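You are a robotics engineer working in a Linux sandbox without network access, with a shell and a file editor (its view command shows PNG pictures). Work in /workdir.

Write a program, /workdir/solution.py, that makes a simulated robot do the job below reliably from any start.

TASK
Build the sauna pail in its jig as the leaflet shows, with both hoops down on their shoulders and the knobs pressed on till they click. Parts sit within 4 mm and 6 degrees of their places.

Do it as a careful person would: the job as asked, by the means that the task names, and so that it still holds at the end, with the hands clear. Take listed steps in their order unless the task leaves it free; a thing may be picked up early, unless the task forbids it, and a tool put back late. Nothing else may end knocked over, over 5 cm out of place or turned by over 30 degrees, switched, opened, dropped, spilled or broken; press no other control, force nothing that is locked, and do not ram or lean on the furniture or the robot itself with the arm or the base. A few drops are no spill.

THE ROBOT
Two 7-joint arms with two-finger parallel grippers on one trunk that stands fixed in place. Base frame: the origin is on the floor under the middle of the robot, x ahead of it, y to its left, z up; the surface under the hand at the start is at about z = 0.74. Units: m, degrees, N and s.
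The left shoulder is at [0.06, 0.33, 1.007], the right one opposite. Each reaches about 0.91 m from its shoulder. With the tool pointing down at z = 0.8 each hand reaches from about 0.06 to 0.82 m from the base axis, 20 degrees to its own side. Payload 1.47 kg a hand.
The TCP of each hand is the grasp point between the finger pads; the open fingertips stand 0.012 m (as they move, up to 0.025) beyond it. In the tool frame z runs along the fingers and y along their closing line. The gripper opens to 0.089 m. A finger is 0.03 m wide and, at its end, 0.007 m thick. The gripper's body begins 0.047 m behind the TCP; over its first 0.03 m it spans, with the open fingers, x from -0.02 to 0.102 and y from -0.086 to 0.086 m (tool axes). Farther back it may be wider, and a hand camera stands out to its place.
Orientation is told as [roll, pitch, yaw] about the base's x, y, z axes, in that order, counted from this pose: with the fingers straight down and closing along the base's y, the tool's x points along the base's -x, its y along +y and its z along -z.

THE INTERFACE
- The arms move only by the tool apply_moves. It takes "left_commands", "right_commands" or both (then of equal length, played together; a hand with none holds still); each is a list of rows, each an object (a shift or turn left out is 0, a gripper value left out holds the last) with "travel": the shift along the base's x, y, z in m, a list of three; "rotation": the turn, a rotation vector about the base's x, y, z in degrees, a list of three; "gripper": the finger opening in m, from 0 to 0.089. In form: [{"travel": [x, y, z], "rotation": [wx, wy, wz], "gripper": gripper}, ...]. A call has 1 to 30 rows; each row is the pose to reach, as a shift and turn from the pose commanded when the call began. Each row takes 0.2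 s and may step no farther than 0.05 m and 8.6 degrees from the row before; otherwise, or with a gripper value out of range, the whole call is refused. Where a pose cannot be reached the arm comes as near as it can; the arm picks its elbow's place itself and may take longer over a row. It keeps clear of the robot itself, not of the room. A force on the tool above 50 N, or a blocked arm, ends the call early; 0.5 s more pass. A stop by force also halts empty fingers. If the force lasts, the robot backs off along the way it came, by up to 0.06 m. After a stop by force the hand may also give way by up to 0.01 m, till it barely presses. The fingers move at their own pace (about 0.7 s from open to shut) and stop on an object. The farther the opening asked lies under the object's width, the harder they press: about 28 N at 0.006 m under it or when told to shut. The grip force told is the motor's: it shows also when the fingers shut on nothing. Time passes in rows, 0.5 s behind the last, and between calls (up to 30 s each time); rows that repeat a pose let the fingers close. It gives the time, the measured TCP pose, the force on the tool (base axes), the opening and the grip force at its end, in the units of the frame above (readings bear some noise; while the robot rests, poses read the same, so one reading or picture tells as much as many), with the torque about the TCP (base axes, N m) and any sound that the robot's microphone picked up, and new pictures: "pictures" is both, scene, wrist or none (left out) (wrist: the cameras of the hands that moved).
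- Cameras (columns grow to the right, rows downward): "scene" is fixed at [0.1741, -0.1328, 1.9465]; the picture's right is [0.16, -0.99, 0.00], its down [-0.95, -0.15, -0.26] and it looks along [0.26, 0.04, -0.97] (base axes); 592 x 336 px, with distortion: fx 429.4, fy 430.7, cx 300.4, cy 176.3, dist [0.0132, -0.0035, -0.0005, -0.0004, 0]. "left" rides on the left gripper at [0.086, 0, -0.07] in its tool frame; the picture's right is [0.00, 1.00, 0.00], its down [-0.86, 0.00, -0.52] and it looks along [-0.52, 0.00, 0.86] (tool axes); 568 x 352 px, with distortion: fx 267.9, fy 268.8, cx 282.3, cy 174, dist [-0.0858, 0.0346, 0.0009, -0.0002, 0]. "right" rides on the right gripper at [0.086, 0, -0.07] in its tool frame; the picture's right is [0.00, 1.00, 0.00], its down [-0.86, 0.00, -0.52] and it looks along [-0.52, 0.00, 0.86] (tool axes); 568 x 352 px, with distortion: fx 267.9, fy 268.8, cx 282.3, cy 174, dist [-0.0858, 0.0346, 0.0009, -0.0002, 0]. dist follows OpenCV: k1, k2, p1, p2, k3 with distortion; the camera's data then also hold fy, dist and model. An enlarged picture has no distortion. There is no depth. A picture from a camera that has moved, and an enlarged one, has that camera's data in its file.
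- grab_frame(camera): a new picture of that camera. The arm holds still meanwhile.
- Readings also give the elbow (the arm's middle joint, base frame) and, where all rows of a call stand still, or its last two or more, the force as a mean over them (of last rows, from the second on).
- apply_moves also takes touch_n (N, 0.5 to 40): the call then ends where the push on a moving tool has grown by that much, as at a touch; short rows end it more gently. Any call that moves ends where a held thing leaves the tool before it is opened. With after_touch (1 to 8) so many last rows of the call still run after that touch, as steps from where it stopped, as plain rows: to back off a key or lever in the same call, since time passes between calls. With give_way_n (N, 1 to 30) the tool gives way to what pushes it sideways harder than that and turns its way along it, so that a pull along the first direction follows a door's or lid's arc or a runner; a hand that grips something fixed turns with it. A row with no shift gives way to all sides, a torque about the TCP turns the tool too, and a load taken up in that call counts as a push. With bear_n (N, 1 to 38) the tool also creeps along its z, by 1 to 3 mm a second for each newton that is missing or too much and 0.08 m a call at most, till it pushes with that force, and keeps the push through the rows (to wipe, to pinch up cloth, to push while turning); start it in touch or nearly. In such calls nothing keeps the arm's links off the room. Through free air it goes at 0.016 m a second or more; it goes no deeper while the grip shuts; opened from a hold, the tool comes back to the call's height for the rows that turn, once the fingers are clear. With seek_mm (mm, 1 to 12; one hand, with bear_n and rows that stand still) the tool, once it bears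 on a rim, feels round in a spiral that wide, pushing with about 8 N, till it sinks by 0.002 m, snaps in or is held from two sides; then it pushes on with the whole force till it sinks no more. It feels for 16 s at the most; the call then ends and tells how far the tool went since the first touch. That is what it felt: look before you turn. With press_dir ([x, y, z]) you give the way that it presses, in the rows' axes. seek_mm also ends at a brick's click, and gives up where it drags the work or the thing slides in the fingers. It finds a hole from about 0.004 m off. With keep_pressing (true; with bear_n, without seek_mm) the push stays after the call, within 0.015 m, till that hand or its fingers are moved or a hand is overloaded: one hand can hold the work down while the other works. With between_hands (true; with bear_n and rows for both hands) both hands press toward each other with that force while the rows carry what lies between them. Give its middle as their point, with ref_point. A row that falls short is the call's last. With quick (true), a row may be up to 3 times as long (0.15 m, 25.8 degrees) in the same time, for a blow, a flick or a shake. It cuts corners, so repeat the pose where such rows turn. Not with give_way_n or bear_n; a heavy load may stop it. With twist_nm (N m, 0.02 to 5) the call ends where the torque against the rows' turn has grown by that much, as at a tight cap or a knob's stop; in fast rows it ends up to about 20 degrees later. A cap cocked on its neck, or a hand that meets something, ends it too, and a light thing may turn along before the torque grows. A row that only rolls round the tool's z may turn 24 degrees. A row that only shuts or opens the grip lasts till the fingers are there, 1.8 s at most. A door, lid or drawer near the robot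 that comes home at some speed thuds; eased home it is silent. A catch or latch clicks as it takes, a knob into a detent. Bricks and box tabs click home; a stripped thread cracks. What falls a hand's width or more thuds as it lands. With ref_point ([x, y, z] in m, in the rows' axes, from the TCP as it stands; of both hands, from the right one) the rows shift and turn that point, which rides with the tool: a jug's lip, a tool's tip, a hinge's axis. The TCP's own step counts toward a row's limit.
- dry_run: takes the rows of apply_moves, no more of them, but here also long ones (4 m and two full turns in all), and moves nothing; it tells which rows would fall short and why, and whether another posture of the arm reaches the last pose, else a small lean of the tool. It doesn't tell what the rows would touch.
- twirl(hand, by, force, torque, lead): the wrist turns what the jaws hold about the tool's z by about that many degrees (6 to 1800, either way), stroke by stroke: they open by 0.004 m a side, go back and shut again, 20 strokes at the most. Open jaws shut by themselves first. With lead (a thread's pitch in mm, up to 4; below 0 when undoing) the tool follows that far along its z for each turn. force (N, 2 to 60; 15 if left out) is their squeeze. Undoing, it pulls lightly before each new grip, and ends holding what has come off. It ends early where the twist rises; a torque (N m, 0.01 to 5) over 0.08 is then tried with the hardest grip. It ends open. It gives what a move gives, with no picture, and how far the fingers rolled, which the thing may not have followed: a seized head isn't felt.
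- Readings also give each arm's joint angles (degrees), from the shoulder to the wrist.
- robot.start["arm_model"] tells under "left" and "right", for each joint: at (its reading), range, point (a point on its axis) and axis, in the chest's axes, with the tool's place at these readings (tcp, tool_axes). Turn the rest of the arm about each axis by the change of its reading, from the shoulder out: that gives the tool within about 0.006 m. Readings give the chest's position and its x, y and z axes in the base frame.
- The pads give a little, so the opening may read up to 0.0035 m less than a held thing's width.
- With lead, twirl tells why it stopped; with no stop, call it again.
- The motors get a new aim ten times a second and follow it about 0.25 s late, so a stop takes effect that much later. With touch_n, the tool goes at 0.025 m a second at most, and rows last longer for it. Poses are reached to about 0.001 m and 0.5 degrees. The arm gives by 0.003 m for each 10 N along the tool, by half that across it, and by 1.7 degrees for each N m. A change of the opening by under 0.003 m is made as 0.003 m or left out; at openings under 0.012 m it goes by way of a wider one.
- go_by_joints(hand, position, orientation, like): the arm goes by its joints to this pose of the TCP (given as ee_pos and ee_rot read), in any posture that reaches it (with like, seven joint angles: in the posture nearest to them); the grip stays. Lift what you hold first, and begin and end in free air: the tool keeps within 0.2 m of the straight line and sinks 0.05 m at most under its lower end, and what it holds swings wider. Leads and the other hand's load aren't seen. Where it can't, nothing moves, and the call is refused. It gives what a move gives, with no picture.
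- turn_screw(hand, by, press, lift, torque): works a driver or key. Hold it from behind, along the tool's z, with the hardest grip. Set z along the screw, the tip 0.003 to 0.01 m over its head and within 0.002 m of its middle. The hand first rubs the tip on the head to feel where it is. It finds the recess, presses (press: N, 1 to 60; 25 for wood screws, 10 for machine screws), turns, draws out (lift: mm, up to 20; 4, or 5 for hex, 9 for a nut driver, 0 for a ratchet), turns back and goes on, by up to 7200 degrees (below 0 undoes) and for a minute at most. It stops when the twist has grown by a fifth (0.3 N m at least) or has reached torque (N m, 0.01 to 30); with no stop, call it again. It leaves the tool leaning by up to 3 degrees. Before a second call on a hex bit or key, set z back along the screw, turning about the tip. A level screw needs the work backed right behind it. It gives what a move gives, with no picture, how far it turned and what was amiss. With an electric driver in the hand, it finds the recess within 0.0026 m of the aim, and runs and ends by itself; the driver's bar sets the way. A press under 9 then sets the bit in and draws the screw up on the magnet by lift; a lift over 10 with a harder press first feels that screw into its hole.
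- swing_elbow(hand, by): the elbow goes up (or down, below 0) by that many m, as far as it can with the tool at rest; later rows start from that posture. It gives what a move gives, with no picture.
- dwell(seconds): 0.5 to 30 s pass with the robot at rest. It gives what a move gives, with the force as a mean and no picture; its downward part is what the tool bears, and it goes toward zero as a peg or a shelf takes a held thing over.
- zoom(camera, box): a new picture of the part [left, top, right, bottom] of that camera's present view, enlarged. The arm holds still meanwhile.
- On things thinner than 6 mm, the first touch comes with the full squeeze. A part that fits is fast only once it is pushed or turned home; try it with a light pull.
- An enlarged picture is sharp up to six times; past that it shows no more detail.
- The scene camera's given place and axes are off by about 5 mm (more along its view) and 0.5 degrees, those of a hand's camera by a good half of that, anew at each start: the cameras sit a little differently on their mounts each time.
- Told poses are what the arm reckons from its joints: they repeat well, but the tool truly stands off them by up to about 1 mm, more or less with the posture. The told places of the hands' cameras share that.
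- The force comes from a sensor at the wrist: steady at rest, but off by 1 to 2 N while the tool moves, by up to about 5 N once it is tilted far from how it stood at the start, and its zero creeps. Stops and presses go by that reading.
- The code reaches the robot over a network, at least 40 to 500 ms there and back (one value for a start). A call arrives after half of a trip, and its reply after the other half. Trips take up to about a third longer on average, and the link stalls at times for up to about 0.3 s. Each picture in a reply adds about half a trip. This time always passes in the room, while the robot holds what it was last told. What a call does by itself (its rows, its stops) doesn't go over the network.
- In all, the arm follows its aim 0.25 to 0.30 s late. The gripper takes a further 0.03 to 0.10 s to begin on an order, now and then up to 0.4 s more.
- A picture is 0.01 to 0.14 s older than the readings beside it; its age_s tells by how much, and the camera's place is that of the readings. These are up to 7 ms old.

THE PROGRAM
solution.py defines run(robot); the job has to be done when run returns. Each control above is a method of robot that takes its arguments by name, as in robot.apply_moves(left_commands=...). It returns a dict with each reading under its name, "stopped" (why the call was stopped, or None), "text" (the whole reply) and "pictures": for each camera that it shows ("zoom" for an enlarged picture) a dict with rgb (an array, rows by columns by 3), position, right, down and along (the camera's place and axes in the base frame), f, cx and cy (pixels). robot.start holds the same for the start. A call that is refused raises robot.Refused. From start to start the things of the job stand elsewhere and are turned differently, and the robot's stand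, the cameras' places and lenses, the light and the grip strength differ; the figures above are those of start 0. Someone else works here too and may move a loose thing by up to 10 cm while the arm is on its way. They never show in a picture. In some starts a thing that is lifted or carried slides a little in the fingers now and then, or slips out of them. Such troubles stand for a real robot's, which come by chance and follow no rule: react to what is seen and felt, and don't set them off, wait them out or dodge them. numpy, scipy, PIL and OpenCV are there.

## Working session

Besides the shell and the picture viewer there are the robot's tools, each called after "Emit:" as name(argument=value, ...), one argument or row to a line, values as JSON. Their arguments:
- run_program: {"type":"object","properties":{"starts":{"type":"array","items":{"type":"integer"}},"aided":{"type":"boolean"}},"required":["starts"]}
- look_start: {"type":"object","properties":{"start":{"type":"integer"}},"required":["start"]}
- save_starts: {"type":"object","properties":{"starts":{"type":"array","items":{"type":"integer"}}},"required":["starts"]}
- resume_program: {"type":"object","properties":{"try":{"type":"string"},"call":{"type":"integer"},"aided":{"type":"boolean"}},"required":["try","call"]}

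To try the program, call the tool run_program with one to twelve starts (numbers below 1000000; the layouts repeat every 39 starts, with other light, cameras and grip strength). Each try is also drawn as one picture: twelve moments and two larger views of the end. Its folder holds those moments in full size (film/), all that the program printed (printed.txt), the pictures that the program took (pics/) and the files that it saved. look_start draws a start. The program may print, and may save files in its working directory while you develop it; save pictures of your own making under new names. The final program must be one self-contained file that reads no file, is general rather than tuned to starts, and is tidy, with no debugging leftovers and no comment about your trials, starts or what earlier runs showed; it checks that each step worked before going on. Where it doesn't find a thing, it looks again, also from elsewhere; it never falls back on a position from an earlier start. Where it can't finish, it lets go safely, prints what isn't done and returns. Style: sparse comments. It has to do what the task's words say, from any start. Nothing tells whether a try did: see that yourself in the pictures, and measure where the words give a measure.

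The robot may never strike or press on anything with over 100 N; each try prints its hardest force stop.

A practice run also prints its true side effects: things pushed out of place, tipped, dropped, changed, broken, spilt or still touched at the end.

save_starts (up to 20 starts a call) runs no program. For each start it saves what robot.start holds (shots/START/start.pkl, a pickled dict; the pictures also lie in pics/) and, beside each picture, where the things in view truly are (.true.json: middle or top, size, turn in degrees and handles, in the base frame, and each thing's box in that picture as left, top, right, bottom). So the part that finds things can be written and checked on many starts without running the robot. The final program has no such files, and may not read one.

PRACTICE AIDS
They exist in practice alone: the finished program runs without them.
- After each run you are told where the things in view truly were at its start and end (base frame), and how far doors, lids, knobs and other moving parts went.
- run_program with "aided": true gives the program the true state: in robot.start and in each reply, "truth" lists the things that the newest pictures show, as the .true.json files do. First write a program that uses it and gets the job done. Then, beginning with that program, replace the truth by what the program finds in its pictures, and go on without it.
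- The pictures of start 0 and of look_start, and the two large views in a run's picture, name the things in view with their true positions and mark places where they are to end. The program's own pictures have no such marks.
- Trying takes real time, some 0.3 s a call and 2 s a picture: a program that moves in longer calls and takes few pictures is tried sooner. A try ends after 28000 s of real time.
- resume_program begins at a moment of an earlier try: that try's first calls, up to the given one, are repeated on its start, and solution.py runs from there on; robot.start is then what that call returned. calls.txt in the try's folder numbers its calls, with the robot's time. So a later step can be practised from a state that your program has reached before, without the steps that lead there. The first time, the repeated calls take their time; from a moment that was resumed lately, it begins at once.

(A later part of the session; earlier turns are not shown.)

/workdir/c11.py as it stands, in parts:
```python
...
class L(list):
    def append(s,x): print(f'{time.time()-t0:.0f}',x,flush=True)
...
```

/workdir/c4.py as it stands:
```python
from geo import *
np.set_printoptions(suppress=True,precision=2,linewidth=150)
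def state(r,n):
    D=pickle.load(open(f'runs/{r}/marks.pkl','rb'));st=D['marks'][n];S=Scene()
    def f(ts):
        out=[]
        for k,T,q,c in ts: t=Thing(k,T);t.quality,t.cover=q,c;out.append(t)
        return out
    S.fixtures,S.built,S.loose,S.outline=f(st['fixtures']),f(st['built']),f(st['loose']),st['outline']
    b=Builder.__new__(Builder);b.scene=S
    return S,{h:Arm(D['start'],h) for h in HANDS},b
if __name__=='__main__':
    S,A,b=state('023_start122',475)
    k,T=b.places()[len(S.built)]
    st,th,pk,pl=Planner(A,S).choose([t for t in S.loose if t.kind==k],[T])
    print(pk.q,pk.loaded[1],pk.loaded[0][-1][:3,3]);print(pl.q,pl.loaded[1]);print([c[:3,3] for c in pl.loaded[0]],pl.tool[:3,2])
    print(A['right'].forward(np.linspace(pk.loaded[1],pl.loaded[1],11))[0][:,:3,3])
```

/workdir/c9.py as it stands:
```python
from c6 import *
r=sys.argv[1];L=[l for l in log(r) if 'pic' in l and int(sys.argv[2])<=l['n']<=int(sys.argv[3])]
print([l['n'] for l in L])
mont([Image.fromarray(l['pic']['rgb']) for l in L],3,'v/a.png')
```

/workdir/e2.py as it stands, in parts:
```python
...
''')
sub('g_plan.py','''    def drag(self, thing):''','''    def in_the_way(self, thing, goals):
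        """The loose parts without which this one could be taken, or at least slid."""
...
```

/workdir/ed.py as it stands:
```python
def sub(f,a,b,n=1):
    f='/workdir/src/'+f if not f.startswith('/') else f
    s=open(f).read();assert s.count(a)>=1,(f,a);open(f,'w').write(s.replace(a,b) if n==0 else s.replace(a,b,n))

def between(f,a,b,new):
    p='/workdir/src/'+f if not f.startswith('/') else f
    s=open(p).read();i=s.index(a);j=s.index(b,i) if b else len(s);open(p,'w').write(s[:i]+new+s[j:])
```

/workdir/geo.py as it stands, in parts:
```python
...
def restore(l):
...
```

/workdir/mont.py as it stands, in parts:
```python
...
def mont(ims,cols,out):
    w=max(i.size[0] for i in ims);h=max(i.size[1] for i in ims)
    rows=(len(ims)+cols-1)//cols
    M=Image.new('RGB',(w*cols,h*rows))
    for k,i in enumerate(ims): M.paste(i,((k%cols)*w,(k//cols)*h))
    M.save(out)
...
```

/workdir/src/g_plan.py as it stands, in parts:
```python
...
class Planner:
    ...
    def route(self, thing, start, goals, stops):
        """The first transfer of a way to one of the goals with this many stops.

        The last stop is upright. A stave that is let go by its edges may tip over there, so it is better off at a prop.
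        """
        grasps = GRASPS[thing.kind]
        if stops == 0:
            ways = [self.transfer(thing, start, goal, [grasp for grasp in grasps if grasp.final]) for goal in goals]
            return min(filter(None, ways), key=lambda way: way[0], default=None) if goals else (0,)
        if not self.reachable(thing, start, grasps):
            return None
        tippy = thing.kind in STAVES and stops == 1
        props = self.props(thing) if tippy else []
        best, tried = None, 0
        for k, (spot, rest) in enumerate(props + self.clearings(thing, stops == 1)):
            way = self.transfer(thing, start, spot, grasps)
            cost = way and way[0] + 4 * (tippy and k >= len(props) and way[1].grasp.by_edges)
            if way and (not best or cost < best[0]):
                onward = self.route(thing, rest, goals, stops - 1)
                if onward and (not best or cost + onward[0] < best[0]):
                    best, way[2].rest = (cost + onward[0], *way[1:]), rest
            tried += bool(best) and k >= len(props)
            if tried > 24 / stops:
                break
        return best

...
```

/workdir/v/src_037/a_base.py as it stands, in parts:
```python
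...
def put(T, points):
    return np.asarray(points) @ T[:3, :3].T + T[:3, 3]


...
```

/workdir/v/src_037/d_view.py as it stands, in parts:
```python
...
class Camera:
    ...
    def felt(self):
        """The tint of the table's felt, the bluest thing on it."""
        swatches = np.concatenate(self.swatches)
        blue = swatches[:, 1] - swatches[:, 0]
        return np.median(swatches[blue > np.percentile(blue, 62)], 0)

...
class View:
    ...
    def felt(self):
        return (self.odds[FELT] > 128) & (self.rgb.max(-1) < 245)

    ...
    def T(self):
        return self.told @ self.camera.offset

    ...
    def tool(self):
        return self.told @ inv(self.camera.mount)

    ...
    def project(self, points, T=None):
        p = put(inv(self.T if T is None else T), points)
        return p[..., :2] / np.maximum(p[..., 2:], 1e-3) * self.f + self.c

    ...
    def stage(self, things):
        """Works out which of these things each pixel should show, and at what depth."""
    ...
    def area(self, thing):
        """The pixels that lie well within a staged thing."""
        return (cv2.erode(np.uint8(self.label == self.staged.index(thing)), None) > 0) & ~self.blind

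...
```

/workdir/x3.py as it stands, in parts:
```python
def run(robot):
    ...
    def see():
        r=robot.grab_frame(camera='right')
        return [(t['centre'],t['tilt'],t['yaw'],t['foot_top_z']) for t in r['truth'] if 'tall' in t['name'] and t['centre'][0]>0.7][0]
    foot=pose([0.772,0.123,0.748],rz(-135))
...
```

```bash
cd /workdir && python - <<'E'
from ed import sub,between
sub('g_plan.py',"cost = way and way[0] + 4 * (tippy and k >= len(props) and way[1].grasp.by_edges)","cost = way and way[0] + (0.5 if k < len(props) else 4 * (tippy and way[1].grasp.by_edges))")
E
cat > x4.py <<'E'
FAULT={'knob':[1,0,1],'bar':[1],'wide':[1],'narrow':[1]}
E
sh mk.sh x4.py; grep -h "Looking again" runs/0[23]*/dev.txt | grep -i -E "left the|slipp|leaves|no longer" | sed 's/.*Looking again//' | cut -c1-150 | sort | uniq -c; grep -B6 -i -E "Looking again.*(left the|slipp|no longer)" runs/0[23]*/dev.txt | grep stops | awk '{print $1,$2}' | cut -c1-60 | tail -40
```

```text
      1 : stopped (right hand): the held thing left the tool; the commanded pose is now the measured one.
      1 : stopped in row 10 (left hand): the held thing left the tool; the commanded pose is now the measured one.
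      2 : stopped in row 10 (right hand): the held thing left the tool; the commanded pose is now the measured one.
      2 : stopped in row 5 (left hand): the held thing left the tool; the commanded pose is now the measured one.
      2 : stopped in row 5 (right hand): the held thing left the tool; the commanded pose is now the measured one.
      2 : stopped in row 6 (left hand): the held thing left the tool; the commanded pose is now the measured one.
      2 : stopped in row 7 (left hand): the held thing left the tool; the commanded pose is now the measured one.
      1 : stopped in row 8 (right hand): the held thing left the tool; the commanded pose is now the measured one.
      2 : stopped in row 9 (right hand): the held thing left the tool; the commanded pose is now the measured one.
runs/022_start60/dev.txt-@116 tall
runs/022_start61/dev.txt-@85 tall
runs/022_start61/dev.txt-@355 short
runs/022_start61/dev.txt-@419 short
runs/022_start61/dev.txt-@514 short
runs/022_start61/dev.txt-@749 short
runs/022_start61/dev.txt-@1107 short
runs/023_start122/dev.txt-@706 wide
runs/023_start122/dev.txt-@713 wide
runs/024_start173/dev.txt-@85 tall
runs/024_start180/dev.txt-@292 short
runs/028_start218/dev.txt-@663 wide
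runs/028_start218/dev.txt-@860 bar
runs/028_start220/dev.txt-@612 short
runs/030_start272/dev.txt-@117 tall
runs/030_start272/dev.txt-@170 tall
runs/030_start272/dev.txt-@667 short
```

Emit:
run_program(
  starts=[273,276,277,279,280],
  aided=true,
)

```text
start 273: the program ran to its end; ended at 2805 s after 1530 calls; force stops 0; side effects: none; picture: runs/038_start273/film.png
truly, at the start (base frame, m): tall brown stave middle [0.476, -0.493, 0.839], turned 58.0 degrees; short pale stave middle [0.68, -0.079, 0.802], turned -25.0 degrees; short pale stave middle [0.357, -0.452, 0.802], turned 122.0 degrees; short pale stave middle [0.462, -0.21, 0.802], turned -79.0 degrees; short pale stave middle [0.417, -0.315, 0.802], turned -9.0 degrees; short pale stave middle [0.342, -0.19, 0.802], turned -174.0 degrees; short pale stave middle [0.35, -0.336, 0.802], turned 171.0 degrees; tall brown stave middle [0.378, 0.203, 0.839], turned -157.0 degrees; short pale stave middle [0.696, 0.096, 0.802], turned -33.0 degrees; short pale stave middle [0.447, 0.032, 0.802], turned -160.0 degrees; short pale stave middle [0.384, 0.007, 0.802], turned -48.0 degrees; short pale stave middle [0.507, 0.2, 0.757], turned -125.0 degrees; short pale stave middle [0.413, -0.161, 0.802], turned -41.0 degrees; short pale stave middle [0.597, 0.032, 0.802], turned 43.0 degrees; wide copper hoop middle [0.589, 0.319, 0.748], turned 30.0 degrees; narrow copper hoop middle [0.713, -0.446, 0.748], turned -4.0 degrees
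truly, at the end (base frame, m): tall brown stave middle [0.532, -0.155, 0.849], turned -89.0 degrees; short pale stave middle [0.472, -0.128, 0.812], turned -141.0 degrees; short pale stave middle [0.472, -0.032, 0.812], turned 142.0 degrees; short pale stave middle [0.588, -0.032, 0.812], turned 39.0 degrees; short pale stave middle [0.603, -0.061, 0.812], turned 14.0 degrees; short pale stave middle [0.562, -0.011, 0.812], turned 65.0 degrees; short pale stave middle [0.498, -0.148, 0.812], turned -115.0 degrees; tall brown stave middle [0.53, -0.004, 0.849], turned 90.0 degrees; short pale stave middle [0.604, -0.095, 0.812], turned -12.0 degrees; short pale stave middle [0.59, -0.126, 0.812], turned -38.0 degrees; short pale stave middle [0.497, -0.011, 0.813], turned 116.0 degrees; short pale stave middle [0.456, -0.096, 0.812], turned -167.0 degrees; short pale stave middle [0.564, -0.147, 0.812], turned -64.0 degrees; short pale stave middle [0.457, -0.062, 0.812], turned 167.0 degrees; wide copper hoop middle [0.529, -0.08, 0.788], turned 169.0 degrees; narrow copper hoop middle [0.53, -0.08, 0.854], turned -128.0 degrees
[('injected drop of wide.', 1), ('injected drop of narrow.', 1), ('injected drop of bar.', 1), ('injected drop of knob.', 2), ('the fingers missed a part.', 2), ('a knob would not go on its peg.', 1), ('the knob does not sit in the fingers as it sh', 1), ('a knob would not go on its peg.', 1)]
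Not in place: knob.
clock 2804.7 cpu 204 MB 519

start 276: the program ran to its end; ended at 1555 s after 773 calls; force stops 0; side effects: none; picture: runs/038_start276/film.png
truly, at the start (base frame, m): tall brown stave middle [0.236, -0.203, 0.839], turned -139.0 degrees; short pale stave middle [0.617, -0.198, 0.802], turned 170.0 degrees; short pale stave middle [0.451, -0.102, 0.802], turned -177.0 degrees; short pale stave middle [0.603, -0.08, 0.802], turned 132.0 degrees; short pale stave middle [0.313, -0.042, 0.802], turned -53.0 degrees; short pale stave middle [0.556, 0.058, 0.802], turned 20.0 degrees; short pale stave middle [0.568, -0.003, 0.802], turned -134.0 degrees; tall brown stave middle [0.282, 0.053, 0.839], turned 126.0 degrees; short pale stave middle [0.424, 0.245, 0.802], turned 118.0 degrees; short pale stave middle [0.232, 0.236, 0.802], turned -169.0 degrees; short pale stave middle [0.236, -0.009, 0.802], turned -145.0 degrees; short pale stave middle [0.519, 0.116, 0.802], turned 102.0 degrees; short pale stave middle [0.329, 0.476, 0.802], turned -83.0 degrees; short pale stave middle [0.242, 0.364, 0.802], turned 102.0 degrees; wide copper hoop middle [0.508, 0.438, 0.748], turned 51.0 degrees; narrow copper hoop middle [0.418, -0.346, 0.748], turned 52.0 degrees
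truly, at the end (base frame, m): tall brown stave middle [0.43, -0.056, 0.849], turned -89.0 degrees; short pale stave middle [0.504, 0.038, 0.813], turned 13.0 degrees; short pale stave middle [0.504, 0.003, 0.813], turned -12.0 degrees; short pale stave middle [0.488, 0.067, 0.813], turned 39.0 degrees; short pale stave middle [0.397, -0.049, 0.813], turned -115.0 degrees; short pale stave middle [0.463, 0.089, 0.812], turned 65.0 degrees; short pale stave middle [0.463, -0.049, 0.813], turned -64.0 degrees; tall brown stave middle [0.429, 0.095, 0.849], turned 90.0 degrees; short pale stave middle [0.489, -0.028, 0.812], turned -38.0 degrees; short pale stave middle [0.232, 0.236, 0.802], turned -169.0 degrees; short pale stave middle [0.397, 0.088, 0.813], turned 116.0 degrees; short pale stave middle [0.519, 0.116, 0.802], turned 102.0 degrees; short pale stave middle [0.371, 0.066, 0.813], turned 142.0 degrees; short pale stave middle [0.242, 0.364, 0.802], turned 102.0 degrees; wide copper hoop middle [0.508, 0.438, 0.748], turned 51.0 degrees; narrow copper hoop middle [0.418, -0.346, 0.748], turned 52.0 degrees
[('a tall stave does not seem to be in its place', 1), ('a short stave is gone.', 6)]
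Not in place: short stave, short stave, short stave, wide hoop, narrow hoop, handle bar, knob, knob.
clock 1554.7 cpu 134 MB 519

start 277: the program ran to its end; ended at 3213 s after 1580 calls; force stops 0; side effects: pail knob on the floor; picture: runs/038_start277/film.png
truly, at the start (base frame, m): tall brown stave middle [0.445, -0.147, 0.839], turned -137.0 degrees; short pale stave middle [0.56, -0.151, 0.802], turned -83.0 degrees; short pale stave middle [0.643, -0.161, 0.802], turned -67.0 degrees; short pale stave middle [0.465, -0.4, 0.802], turned 179.0 degrees; short pale stave middle [0.478, -0.348, 0.802], turned 68.0 degrees; short pale stave middle [0.393, -0.455, 0.802], turned 83.0 degrees; short pale stave middle [0.453, -0.009, 0.802], turned 124.0 degrees; tall brown stave middle [0.624, 0.2, 0.839], turned -139.0 degrees; short pale stave middle [0.752, -0.003, 0.802], turned 122.0 degrees; short pale stave middle [0.498, 0.386, 0.802], turned 43.0 degrees; short pale stave middle [0.711, -0.098, 0.802], turned 70.0 degrees; short pale stave middle [0.46, 0.164, 0.802], turned 154.0 degrees; short pale stave middle [0.412, 0.321, 0.802], turned -10.0 degrees; short pale stave middle [0.392, -0.089, 0.802], turned -86.0 degrees; wide copper hoop middle [0.69, 0.343, 0.748], turned 168.0 degrees; narrow copper hoop middle [0.709, -0.364, 0.748], turned 166.0 degrees
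truly, at the end (base frame, m): tall brown stave middle [0.579, -0.106, 0.849], turned -91.0 degrees; short pale stave middle [0.613, 0.038, 0.812], turned 64.0 degrees; short pale stave middle [0.611, -0.099, 0.812], turned -64.0 degrees; short pale stave middle [0.654, -0.047, 0.812], turned -13.0 degrees; short pale stave middle [0.547, -0.098, 0.812], turned -116.0 degrees; short pale stave middle [0.654, -0.012, 0.812], turned 13.0 degrees; short pale stave middle [0.521, -0.077, 0.812], turned -141.0 degrees; tall brown stave middle [0.58, 0.045, 0.849], turned 90.0 degrees; short pale stave middle [0.506, -0.047, 0.812], turned -166.0 degrees; short pale stave middle [0.639, 0.018, 0.812], turned 39.0 degrees; short pale stave middle [0.506, -0.013, 0.812], turned 166.0 degrees; short pale stave middle [0.638, -0.078, 0.812], turned -39.0 degrees; short pale stave middle [0.547, 0.038, 0.812], turned 116.0 degrees; short pale stave middle [0.521, 0.017, 0.812], turned 141.0 degrees; wide copper hoop middle [0.58, -0.031, 0.788], turned -10.0 degrees; narrow copper hoop middle [0.581, -0.03, 0.854], turned -51.0 degrees
[('injected drop of wide.', 1), ('injected drop of narrow.', 1), ('injected drop of bar.', 1), ('injected drop of knob.', 2), ('no knob is in sight.', 5)]
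Not in place: wide hoop, knob.
clock 3212.5 cpu 259 MB 579

start 279: the program ran to its end; ended at 2980 s after 1586 calls; force stops 0; side effects: none; picture: runs/038_start279/film.png
truly, at the start (base frame, m): tall brown stave middle [0.424, -0.186, 0.839], turned -49.0 degrees; short pale stave middle [0.657, 0.0, 0.802], turned 99.0 degrees; short pale stave middle [0.656, -0.169, 0.802], turned -17.0 degrees; short pale stave middle [0.311, -0.102, 0.802], turned 24.0 degrees; short pale stave middle [0.433, -0.491, 0.802], turned 107.0 degrees; short pale stave middle [0.469, -0.408, 0.802], turned -176.0 degrees; short pale stave middle [0.29, -0.308, 0.802], turned 71.0 degrees; tall brown stave middle [0.344, 0.245, 0.839], turned -88.0 degrees; short pale stave middle [0.661, 0.118, 0.802], turned -104.0 degrees; short pale stave middle [0.536, 0.021, 0.802], turned -102.0 degrees; short pale stave middle [0.318, 0.021, 0.802], turned -171.0 degrees; short pale stave middle [0.605, -0.052, 0.802], turned 89.0 degrees; short pale stave middle [0.319, 0.365, 0.802], turned 18.0 degrees; short pale stave middle [0.365, -0.124, 0.802], turned -130.0 degrees; wide copper hoop middle [0.686, 0.304, 0.748], turned -83.0 degrees; narrow copper hoop middle [0.61, -0.428, 0.748], turned 178.0 degrees
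truly, at the end (base frame, m): tall brown stave middle [0.479, -0.004, 0.85], turned 92.0 degrees; short pale stave middle [0.554, -0.063, 0.812], turned 13.0 degrees; short pale stave middle [0.514, -0.147, 0.812], turned -63.0 degrees; short pale stave middle [0.446, -0.012, 0.812], turned 116.0 degrees; short pale stave middle [0.447, -0.148, 0.812], turned -115.0 degrees; short pale stave middle [0.554, -0.096, 0.812], turned -12.0 degrees; short pale stave middle [0.406, -0.064, 0.812], turned 168.0 degrees; tall brown stave middle [0.481, -0.155, 0.849], turned -89.0 degrees; short pale stave middle [0.42, -0.033, 0.812], turned 142.0 degrees; short pale stave middle [0.54, -0.126, 0.812], turned -37.0 degrees; short pale stave middle [0.539, -0.033, 0.812], turned 39.0 degrees; short pale stave middle [0.421, -0.128, 0.812], turned -141.0 degrees; short pale stave middle [0.406, -0.098, 0.812], turned -167.0 degrees; short pale stave middle [0.512, -0.011, 0.812], turned 65.0 degrees; wide copper hoop middle [0.48, -0.08, 0.788], turned -150.0 degrees; narrow copper hoop middle [0.48, -0.08, 0.854], turned -94.0 degrees
[('injected drop of wide.', 1), ('injected drop of narrow.', 1), ('injected drop of bar.', 1), ('something has turned up.', 1), ('injected drop of knob.', 1), ('the knob does not sit in the fingers as it sh', 1), ('injected drop of knob.', 1), ('a knob would not go on its peg.', 3)]
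Not in place: knob, knob.
clock 2979.1 cpu 217 MB 519

start 280: the program ran to its end; ended at 2025 s after 1123 calls; force stops 0; side effects: none; picture: runs/038_start280/film.png
truly, at the start (base frame, m): tall brown stave middle [0.569, 0.004, 0.839], turned -78.0 degrees; short pale stave middle [0.473, -0.144, 0.802], turned 124.0 degrees; short pale stave middle [0.411, -0.142, 0.802], turned 66.0 degrees; short pale stave middle [0.578, -0.113, 0.802], turned -22.0 degrees; short pale stave middle [0.267, -0.025, 0.802], turned 87.0 degrees; short pale stave middle [0.577, -0.31, 0.802], turned 176.0 degrees; short pale stave middle [0.26, -0.476, 0.802], turned 64.0 degrees; tall brown stave middle [0.537, 0.072, 0.839], turned 16.0 degrees; short pale stave middle [0.629, -0.003, 0.802], turned 179.0 degrees; short pale stave middle [0.603, 0.134, 0.802], turned -95.0 degrees; short pale stave middle [0.271, 0.027, 0.802], turned 22.0 degrees; short pale stave middle [0.345, 0.084, 0.802], turned -89.0 degrees; short pale stave middle [0.262, 0.287, 0.802], turned -135.0 degrees; short pale stave middle [0.467, 0.113, 0.802], turned -106.0 degrees; wide copper hoop middle [0.539, 0.366, 0.748], turned -160.0 degrees; narrow copper hoop middle [0.465, -0.408, 0.748], turned -90.0 degrees
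truly, at the end (base frame, m): tall brown stave middle [0.429, 0.046, 0.849], turned 90.0 degrees; short pale stave middle [0.356, -0.046, 0.812], turned -167.0 degrees; short pale stave middle [0.357, -0.012, 0.812], turned 167.0 degrees; short pale stave middle [0.37, -0.077, 0.812], turned -141.0 degrees; short pale stave middle [0.503, -0.013, 0.812], turned 13.0 degrees; short pale stave middle [0.371, 0.018, 0.812], turned 141.0 degrees; short pale stave middle [0.462, 0.039, 0.812], turned 64.0 degrees; tall brown stave middle [0.43, -0.106, 0.849], turned -90.0 degrees; short pale stave middle [0.462, -0.099, 0.812], turned -64.0 degrees; short pale stave middle [0.504, -0.048, 0.812], turned -13.0 degrees; short pale stave middle [0.397, -0.099, 0.812], turned -116.0 degrees; short pale stave middle [0.488, -0.078, 0.812], turned -39.0 degrees; short pale stave middle [0.397, 0.039, 0.812], turned 115.0 degrees; short pale stave middle [0.488, 0.018, 0.812], turned 39.0 degrees; wide copper hoop middle [0.429, -0.03, 0.788], turned -124.0 degrees; narrow copper hoop middle [0.43, -0.03, 0.854], turned -1.0 degrees
[('injected drop of wide.', 1), ('injected drop of narrow.', 1), ('injected drop of bar.', 1), ('injected drop of knob.', 2)]
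The pail is built.
clock 2025.1 cpu 145 MB 518
```

```bash
cd /workdir; grep -B3 -A3 "Looking" runs/038_start276/dev.txt | cut -c1-260 | head -70
```

```text
  lower False [-0.1  0.1 -0.1]
  lower True [-0.6 -0.4  3.4]
  placed 0.56 [-1.2  1.2 -0.1] [-0.8 -0.2  0.7]
Looking again: a tall stave does not seem to be in its place.
@117 stock stock 1 built; missing [] []
@167  tall stops 0 right [ 0.236 -0.203  0.839] tilt 0 tool 0 0 w 9 1.1 0.0 1.1 to [ 0.43  -0.049  0.75 ]
  pick 0.61 2.99 [0.0006 2.8788]
--
  lower True [-0.8 -0.5  4.3]
  placed 0.44 [-1.1  0.6 -0.2] [-0.   0.2  0.7]
@471  short stops 0 right [0.519 0.115 0.803] tilt 0 tool 2 2 w 12 0.0 0.0 0.0 to [ 0.376 -0.023  0.75 ]
Looking again: a short stave is gone.
@479 stock stock 11 built; missing [] []
@530  short stops 0 right [0.519 0.115 0.802] tilt 0 tool 2 2 w 12 0.0 0.0 0.0 to [ 0.376 -0.023  0.75 ]
Looking again: a short stave is gone.
@538 stock stock 11 built; missing [] []
@588  short stops 0 right [0.519 0.116 0.803] tilt 0 tool 2 2 w 12 0.0 0.0 0.0 to [ 0.376 -0.023  0.75 ]
Looking again: a short stave is gone.
@596 stock stock 11 built; missing [] []
@646  short stops 0 right [0.519 0.115 0.802] tilt 0 tool 2 2 w 12 0.0 0.0 0.0 to [ 0.376 -0.023  0.75 ]
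Looking again: a short stave is gone.
@654 stock stock 11 built; missing [] []
@704  short stops 0 right [0.519 0.115 0.802] tilt 0 tool 2 2 w 12 0.0 0.0 0.0 to [ 0.376 -0.023  0.75 ]
Looking again: a short stave is gone.
@712 stock stock 11 built; missing [] []
@762  short stops 0 right [0.519 0.116 0.802] tilt 0 tool 2 2 w 12 0.0 0.0 0.0 to [ 0.376 -0.023  0.75 ]
Looking again: a short stave is gone.
Not in place: short stave, short stave, short stave, wide hoop, narrow hoop, handle bar, knob, knob.
```

```bash
cd /workdir && for s in 273 279; do echo == $s; awk '/knob stops/{p=1} p' runs/038_start$s/dev.txt | grep -v "^    \[" | cut -c1-200 | awk '/lower/{n++; if(n>2) next} !/lower/{n=0} {print}' | head -75; done
```

```text
== 273
@935  knob stops 0 right [ 0.434 -0.381  0.749] tilt 0 tool 0 0 w 22 0.0 0.0 0.0 to [ 0.528 -0.01   0.939]
  pick 0.74 2.63 [0.0012 0.0436]
  grip 0.0215 [-0.47  0.06 -0.1 ] [0.0006 0.3801]
Looking again: injected drop of knob.
@951 stock stock 17 built; missing [] []
@1002  knob stops 0 right [ 0.597 -0.327  0.749] tilt 0 tool 0 0 w 22 0.0 0.0 0.0 to [ 0.528 -0.01   0.939]
  pick 0.72 2.52 [0.0008 2.5983]
  grip 0.0215 [-0.38  0.18 -0.42] [0.0001 0.2956]
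  held 0.58 0 [-0.1  0.1  0.4] [-0.   0.2 -0. ]
  target 0.63 [2.4 0.4 0. ]
  lower True [ 0.  -0.8  3. ]
  placed 0.33 [ 0.7 -0.5  0.4] [ 0.5  0.2 -0. ]
@1029 press   target 0.41 [0.6 0.1 0. ]
@1046  knob stops 0 right [ 0.454 -0.405  0.749] tilt 0 tool 0 0 w 22 0.0 0.0 0.0 to [ 0.53  -0.149  0.939]
  pick 0.74 2.69 [0.0012 3.6968]
  grip 0.0215 [-0.12  0.33 -0.44] [0.0005 0.436 ]
Looking again: injected drop of knob.
@1060 stock stock 18 built; missing [] []
@1110  knob stops 0 right [ 0.442 -0.425  0.749] tilt 0 tool 0 0 w 22 0.0 0.0 0.0 to [ 0.53  -0.149  0.939]
  pick 0.34 2.17 [0.0016 4.8301]
  grip 0.0261 [-0.44  0.44 -0.27] [0.0003 0.1772]
Looking again: the fingers missed a part.
@1125 stock stock 18 built; missing [] []
@1175  knob stops 0 right [ 0.44  -0.426  0.749] tilt 0 tool 0 0 w 22 0.0 0.0 0.0 to [ 0.53  -0.149  0.939]
  pick 0.37 1.72 [0.0004 3.0106]
  grip 0.0261 [-0.29  0.25  0.03] [0.0006 0.1035]
Looking again: the fingers missed a part.
@1190 stock stock 18 built; missing [] []
@1240  knob stops 0 right [ 0.439 -0.426  0.749] tilt 0 tool 0 0 w 22 0.0 0.0 0.0 to [ 0.53  -0.149  0.939]
  pick 0.37 1.85 [0.0013 0.8087]
  grip 0.0254 [-0.55  0.57  0.48] [0.0006 0.4345]
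  held 0.23 0 [ 0.3 -0.4 -0.9] [ -0.3 -22.2  -0.1]
  target 0.55 [ 0.2  0.3 -0. ]
  lower True [ 0.   0.4 13.4]
  lower True [ 0.  -1.  14.1]
  held 0.27 0 [ 0.   0.  -0.2] [-0.2 -0.5 -0.1]
  target 0.52 [0.7 0.1 0. ]
  lower True [ 0.4 -0.  14.4]
  lower True [ 0.6 -0.1 13.9]
  held 0.31 0 [ 0.8 -0.  -0.9] [ 0.  -5.2  0. ]
  target 0.54 [ 1.  -0.3  0. ]
  lower True [ 0.5 -0.2 14.9]
  lower True [ 0.9 -0.2 15.3]
Looking again: a knob would not go on its peg.
  lower True [-0.2 -0.3 12.3]
@1322 stock stock 18 built; missing [] []
@1372  knob stops 0 right [ 0.447 -0.421  0.749] tilt 0 tool 0 0 w 22 0.0 0.0 0.0 to [ 0.53  -0.149  0.939]
  pick 0.39 1.81 [0.0011 3.0151]
  grip 0.0191 [-0.2   0.37  0.43] [0.0008 0.3209]
Looking again: the knob does not sit in the fingers as it should.
  lower True [-0.1  0.2  5.9]
@1399 stock stock 18 built; missing [] []
@1449  knob stops 0 right [ 0.445 -0.419  0.749] tilt 0 tool 0 0 w 22 0.0 0.0 0.0 to [ 0.53  -0.149  0.939]
  pick 0.44 2.1 [0.001 0.934]
  grip 0.0187 [-0.44  0.37  0.51] [0.0011 0.631 ]
  held 0.23 0 [-1.9  0.1 -1.8] [-0.2 18.9  0. ]
  target 0.52 [ 0.3  0.  -0. ]
  lower True [ 0.1 -0.5 14.5]
  lower True [ 0.4 -0.2 14.7]
  held 0.4 0 [-0.8 -0.1 -0.7] [-0. 22.  0.]
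  target 0.49 [ 1.4 -0.   0. ]
  lower True [-0.1 -0.3 16.9]
  lower True [-0.  -0.5 16.7]
  held 0.43 0 [0.3 0.  0.1] [ 0.  -0.2 -0. ]
  target 0.5 [ 1.4 -0.6  0. ]
  lower True [-0.5 -0.  16.3]
  lower True [-0.3 -0.  16.1]
Looking again: a knob would not go on its peg.
  lower True [-0.2  0.5 14.8]
Not in place: knob.
== 279
@1033  knob stops 0 right [ 0.406 -0.325  0.749] tilt 0 tool 0 0 w 22 0.0 0.0 0.0 to [ 0.481 -0.011  0.939]
  pick 0.63 2.4 [0.0001 5.6862]
  grip 0.0216 [-0.43  0.87  0.54] [0.0006 0.1503]
Looking again: injected drop of knob.
@1049 stock stock 17 built; missing [] []
@1100  knob stops 0 right [ 0.435 -0.33   0.75 ] tilt 0 tool 0 0 w 22 0.0 0.0 0.0 to [ 0.481 -0.011  0.939]
  pick 0.5 2.44 [0.0021 3.7736]
  grip 0.022 [-0.47  0.79  0.71] [0.0008 0.2828]
Looking again: the knob does not sit in the fingers as it should.
  lower True [-0.6 -0.1  6. ]
@1127 stock stock 17 built; missing [] []
@1177  knob stops 0 right [ 0.437 -0.331  0.75 ] tilt 0 tool 0 0 w 22 0.0 0.1 0.1 to [ 0.481 -0.011  0.939]
  pick 0.41 2.29 [0.0027 1.1295]
  grip 0.022 [-0.03  1.22  0.53] [0.0002 0.4257]
Looking again: injected drop of knob.
@1192 stock stock 17 built; missing [] []
@1242  knob stops 0 right [ 0.437 -0.334  0.749] tilt 0 tool 0 0 w 22 0.0 0.0 0.0 to [ 0.481 -0.011  0.939]
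  pick 0.52 2.54 [0.0027 0.89  ]
  grip 0.0216 [-0.18  1.27  0.68] [0.0007 0.2407]
  held 0.29 0 [ 0.5  0.2 -2.7] [-0.1 -1.  -0. ]
  target 0.46 [ 1.6  0.9 -0. ]
  lower True [ 0.2 -0.4 14.2]
  lower True [ 0.1  0.4 14.1]
  held 0.39 0 [ 1.2  0.4 -1.2] [-0.  -0.2  0. ]
  target 0.45 [ 1.7  0.5 -0. ]
  lower True [ 0.4 -1.1 15.5]
  lower True [-0.2 -1.  15.5]
  held 0.43 0 [ 0.5  0.1 -0.4] [0.  0.1 0. ]
  target 0.44 [ 1.5  0.3 -0. ]
  lower True [-0.   0.2 15.7]
  lower True [-0.1 -0.5 15.8]
Looking again: a knob would not go on its peg.
  lower True [-0.2  0.3  9.2]
@1322 stock stock 17 built; missing [] []
@1372  knob stops 0 right [ 0.437 -0.335  0.75 ] tilt 0 tool 0 0 w 22 0.0 0.0 0.0 to [ 0.481 -0.011  0.939]
  pick 0.58 2.74 [0.002  0.2543]
  grip 0.022 [-0.14  1.19  0.73] [0.0004 0.2613]
  held 0.31 0 [ 0.8  0.3 -2.6] [-0.1 -0.7 -0. ]
  target 0.48 [ 0.6  1.  -0. ]
  lower True [-0.   0.2 14.7]
  lower True [ 0.3  0.  14.7]
  held 0.41 0 [ 1.   0.2 -1. ] [ 0.  -0.3  0. ]
  target 0.46 [ 0.7  0.7 -0. ]
  lower True [ 0.2  0.1 15.6]
  lower True [-0.3 -0.5 15.6]
  held 0.38 0 [ 0.3  0.  -0.3] [ 0.  -0.2  0. ]
  target 0.48 [ 0.3  0.7 -0. ]
  lower True [-0.4 -1.2 15.6]
  lower True [-0.2 -0.1 15.9]
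Looking again: a knob would not go on its peg.
  lower True [-0.1  0.2  9.2]
@1450 stock stock 17 built; missing [] []
@1500  knob stops 0 right [ 0.436 -0.335  0.75 ] tilt 0 tool 0 0 w 22 0.0 0.0 0.0 to [ 0.481 -0.011  0.939]
  pick 0.33 1.93 [0.0017 0.3134]
  grip 0.022 [0.35 1.42 0.6 ] [0.0007 0.4334]
  held 0.32 0 [ 0.8  0.3 -2.4] [-0.2 -0.7 -0. ]
  target 0.52 [ 0.9  1.  -0. ]
  lower True [ 0.2  0.1 14.3]
  lower True [ 0.8 -0.  14.4]
  held 0.37 0 [ 1.2  0.2 -1. ] [ 0.  -0.2  0. ]
  target 0.5 [ 0.8  0.8 -0. ]
  lower True [-0.7  0.4 15.4]
  lower True [-0.1 -0.4 15.5]
  held 0.42 0 [ 0.5  0.1 -0.5] [-0.   0.1  0. ]
  target 0.48 [ 0.5  1.  -0. ]
  lower True [ 0.6  0.  15.8]
  lower True [-0.1 -0.1 15.8]
Looking again: a knob would not go on its peg.
  lower True [0.  0.5 9.1]
Not in place: knob, knob.
```

```bash
cd /workdir && export OMP_NUM_THREADS=1; cat geo.py c6.py mont.py; python c9.py 038_start276 472 479
```

```text
import glob,pickle,json,time,sys,os
for f in sorted(glob.glob('/workdir/src/*.py')): exec(compile(open(f).read(),f,'exec'))
from PIL import Image
from mont import mont
def draw(view,things,k=2,box=None):
    im=cv2.resize(view.rgb,None,fx=k,fy=k,interpolation=cv2.INTER_CUBIC)
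    if view.label is None: view.stage(things)
    for t in things:
        i,o=visible_edges(t,view,1500)
        if len(i)==0: continue
        uv=(view.project(put(t.T,t.solid.edge[i]))+0.5)*k-0.5
        for p,q in zip(uv,o): cv2.circle(im,(int(p[0]*16),int(p[1]*16)),int(5*k+3),(0,255,0) if q else (0,120,255),-1,cv2.LINE_AA,4)
    return Image.fromarray(im)
def tool(l,h): return pose(l['st'][h+'_ee_pos'],Rotation.from_euler('xyz',l['st'][h+'_ee_rot'],degrees=True).as_matrix()@DOWN)
def load(f,tags=None):
    L=[l for l in pickle.load(open(f,'rb')) if l['cam']!='scene' and (tags is None or l['tag'] in tags)]
    C={h:Camera(h) for h in HANDS}
    V=[]
    for l in L:
        v=View(l['pic'],C[l['cam']],tool(l,l['cam']),l['st'][l['cam']+'_grip_width']);v.tag=l['tag'];V.append(v)
    return L,V,C
def truth(s):
    T={}
    for c in ('scene','left','right'):
        for t in json.load(open(f'/workdir/shots/{s%39}/pics/000_{c}.true.json'))['things']: T[(t['name'],tuple(t['centre']))]=t
    return list(T.values())
KIND={'short pale stave':'short','tall brown stave':'tall','wide copper hoop':'wide','narrow copper hoop':'narrow','pail handle bar':'bar','handle knob':'knob'}
def tthing(t):
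    k=KIND[t['name']];S=SOLIDS[k]
    return Thing(k,pose([*t['centre'][:2],0.74],rz(t['yaw']))@pose([-S.middle[0],0,0]))
def restore(l):
    st=l['state'];S=Scene();C={h:Camera(h) for h in HANDS}
    def f(ts):
        out=[]
        for k,T,q,c in ts: t=Thing(k,T);t.quality,t.cover=q,c;out.append(t)
        return out
    S.fixtures,S.built,S.loose,S.outline=f(st['fixtures']),f(st['built']),f(st['loose']),st['outline']
    for h,c in C.items(): c.__dict__.update(st['cams'][h]);c.mounts=list(c.mounts);c.swatches=list(c.swatches)
    v=View(l['pic'],C[l['cam']],tool(l,l['cam']),l['st'][l['cam']+'_grip_width'])
    return S,v,(f(st['held'])[0] if st['held'] else None)
def log(r):
    L=[l for f in sorted(glob.glob(f'/workdir/runs/{r}/log*.pkl')) for l in pickle.load(open(f,'rb'))]
    for l in L:
        if 'pic' in l and l['pic']['rgb'].ndim<3: l['pic']['rgb']=cv2.imdecode(l['pic']['rgb'],1)
    return L
from c4 import *
def top(S,extra=(),half=0.33,k=900):
    c=S.jig[:3,3];im=np.full((int(2*half*k*0.85),int(2*half*k),3),200,np.uint8)
    P=lambda p:np.int32(np.c_[(c[1]+half-p[:,1])*k,(c[0]+half-p[:,0])*k])
    col={PALE:(235,215,150),RED:(170,70,30),BROWN:(140,100,60),DARK:(60,30,20),PAPER:(250,250,250)}
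    for t in sorted(S.things,key=lambda t:put(t.T,t.solid.corners)[:,2].max()):
        for p in t.solid.pieces:
            h=cv2.convexHull(P(put(t.T,p.reshape(-1,3))));cv2.fillConvexPoly(im,h,col[t.solid.colour]);cv2.polylines(im,[h],True,(0,0,0))
    for sol,T in extra:
        for p in sol.pieces: cv2.polylines(im,[cv2.convexHull(P(put(T,p.reshape(-1,3))))],True,(0,0,255))
    return Image.fromarray(im)
def last(r): return max(pickle.load(open(f'runs/{r}/marks.pkl','rb'))['marks'])
if __name__=='__main__':
    ims=[]
    for s in (179,180,182,186):
        r=f'024_start{s}';S,A,b=state(r,last(r));ims.append(top(S))
        for t in S.loose:
            if t.kind=='short': print(s,S.jig[:3,3],t.middle,t.T[:3,:3].T.round(2).tolist())
    mont(ims,2,'v/a.png')
import sys,pickle,numpy as np
from PIL import Image
def mont(ims,cols,out):
    w=max(i.size[0] for i in ims);h=max(i.size[1] for i in ims)
    rows=(len(ims)+cols-1)//cols
    M=Image.new('RGB',(w*cols,h*rows))
    for k,i in enumerate(ims): M.paste(i,((k%cols)*w,(k//cols)*h))
    M.save(out)
if __name__=='__main__':
    mont([Image.open(f) for f in sys.argv[3:]],int(sys.argv[2]),sys.argv[1])
[475, 478]
```

View /workdir/v/a.png

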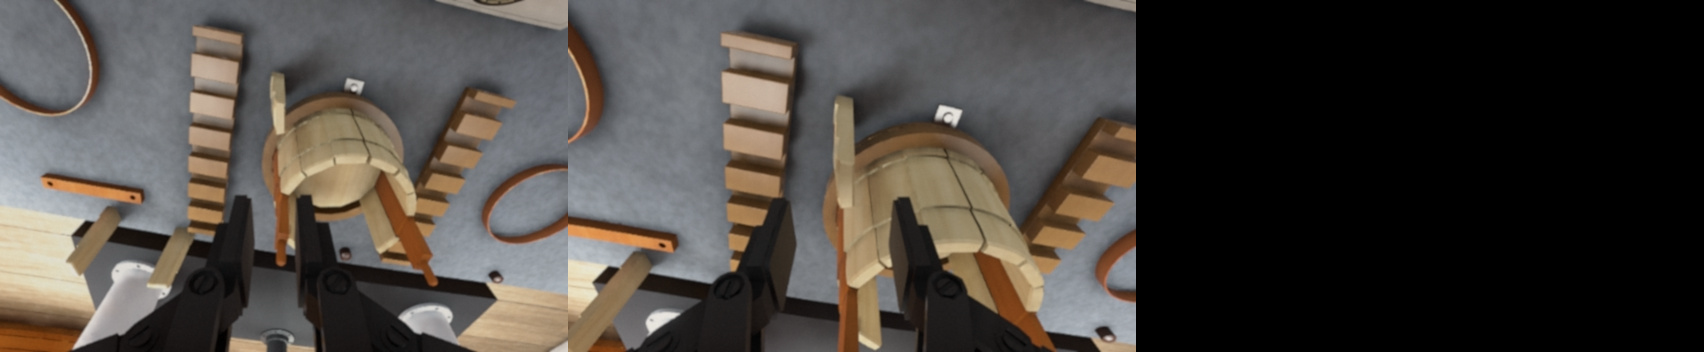

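```bash
cd /workdir && export OMP_NUM_THREADS=1; python - <<'E'
from c6 import *
l=[l for l in log('038_start276') if l.get('n')==478][0]
S,v,_=restore(l);v.stage(S.things)
for t in S.loose:
    f=v.felt[v.area(t)];print(t.kind,t.middle,len(f),(v.label==v.staged.index(t)).sum(),f.mean() if len(f) else 0)
ims=[]
for r,lo in (('038_start273',1060),('038_start279',1049),('038_start280',900)):
    for l in log(r):
        if 'pic' not in l or l['n']<lo or not l['state']: continue
        st=l['state'];ks=[x for x in st['loose'] if x[0]=='knob']
        tl=tool(l,l['cam'])
        near=[x for x in ks if np.linalg.norm(x[1][:3,3]-tl[:3,3])<0.12]
        held=st['held'] and st['held'][0][0]=='knob'
        if near or (held and not lastheld):
            S,v,h=restore(l);T=near[0][1] if near else tl@h.T
            uv=v.project(put(T,[0,0,0.009]));k=int(v.f[0]/268*36)
            tr=[(t['tilt'],t['yaw'],t['foot_top_z']) for t in l['truth'] if 'knob' in t['name'] and np.linalg.norm(t['centre']-T[:3,3])<0.03]
            print(len(ims),r,l['n'],'held' if held else '',tr)
            ims.append(Image.fromarray(v.rgb).crop((uv[0]-k,uv[1]-k,uv[0]+k,uv[1]+k)).resize((240,240),Image.BICUBIC))
        lastheld=held
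mont(ims,7,'v/a.png')
E
```

```text
short [0.23 0.23 0.8 ] 302 2125 0.9701986754966887
short [0.24 0.36 0.8 ] 2691 2999 0.0
short [0.52 0.12 0.8 ] 1902 2175 0.0
bar [0.3  0.39 0.75] 1910 2171 0.0010471204188481676
wide [0.51 0.44 0.75] 1455 1702 0.1134020618556701
knob [ 0.24 -0.4   0.75] 176 249 0.06818181818181818
knob [ 0.24 -0.07  0.75] 0 236 0
narrow [ 0.42 -0.35  0.75] 692 886 0.0
0 038_start273 1117  []
1 038_start273 1182  []
2 038_start273 1247  []
3 038_start273 1260 held []
4 038_start273 1379  []
5 038_start273 1392 held []
6 038_start273 1456  []
7 038_start273 1468 held []
8 038_start279 1107  []
9 038_start279 1120 held []
10 038_start279 1184  []
11 038_start279 1249  []
12 038_start279 1262 held []
13 038_start279 1379  []
14 038_start279 1390 held []
15 038_start279 1507  []
16 038_start279 1519 held []
17 038_start280 958  []
18 038_start280 969 held []
19 038_start280 1004  []
20 038_start280 1069  []
21 038_start280 1082 held []
```

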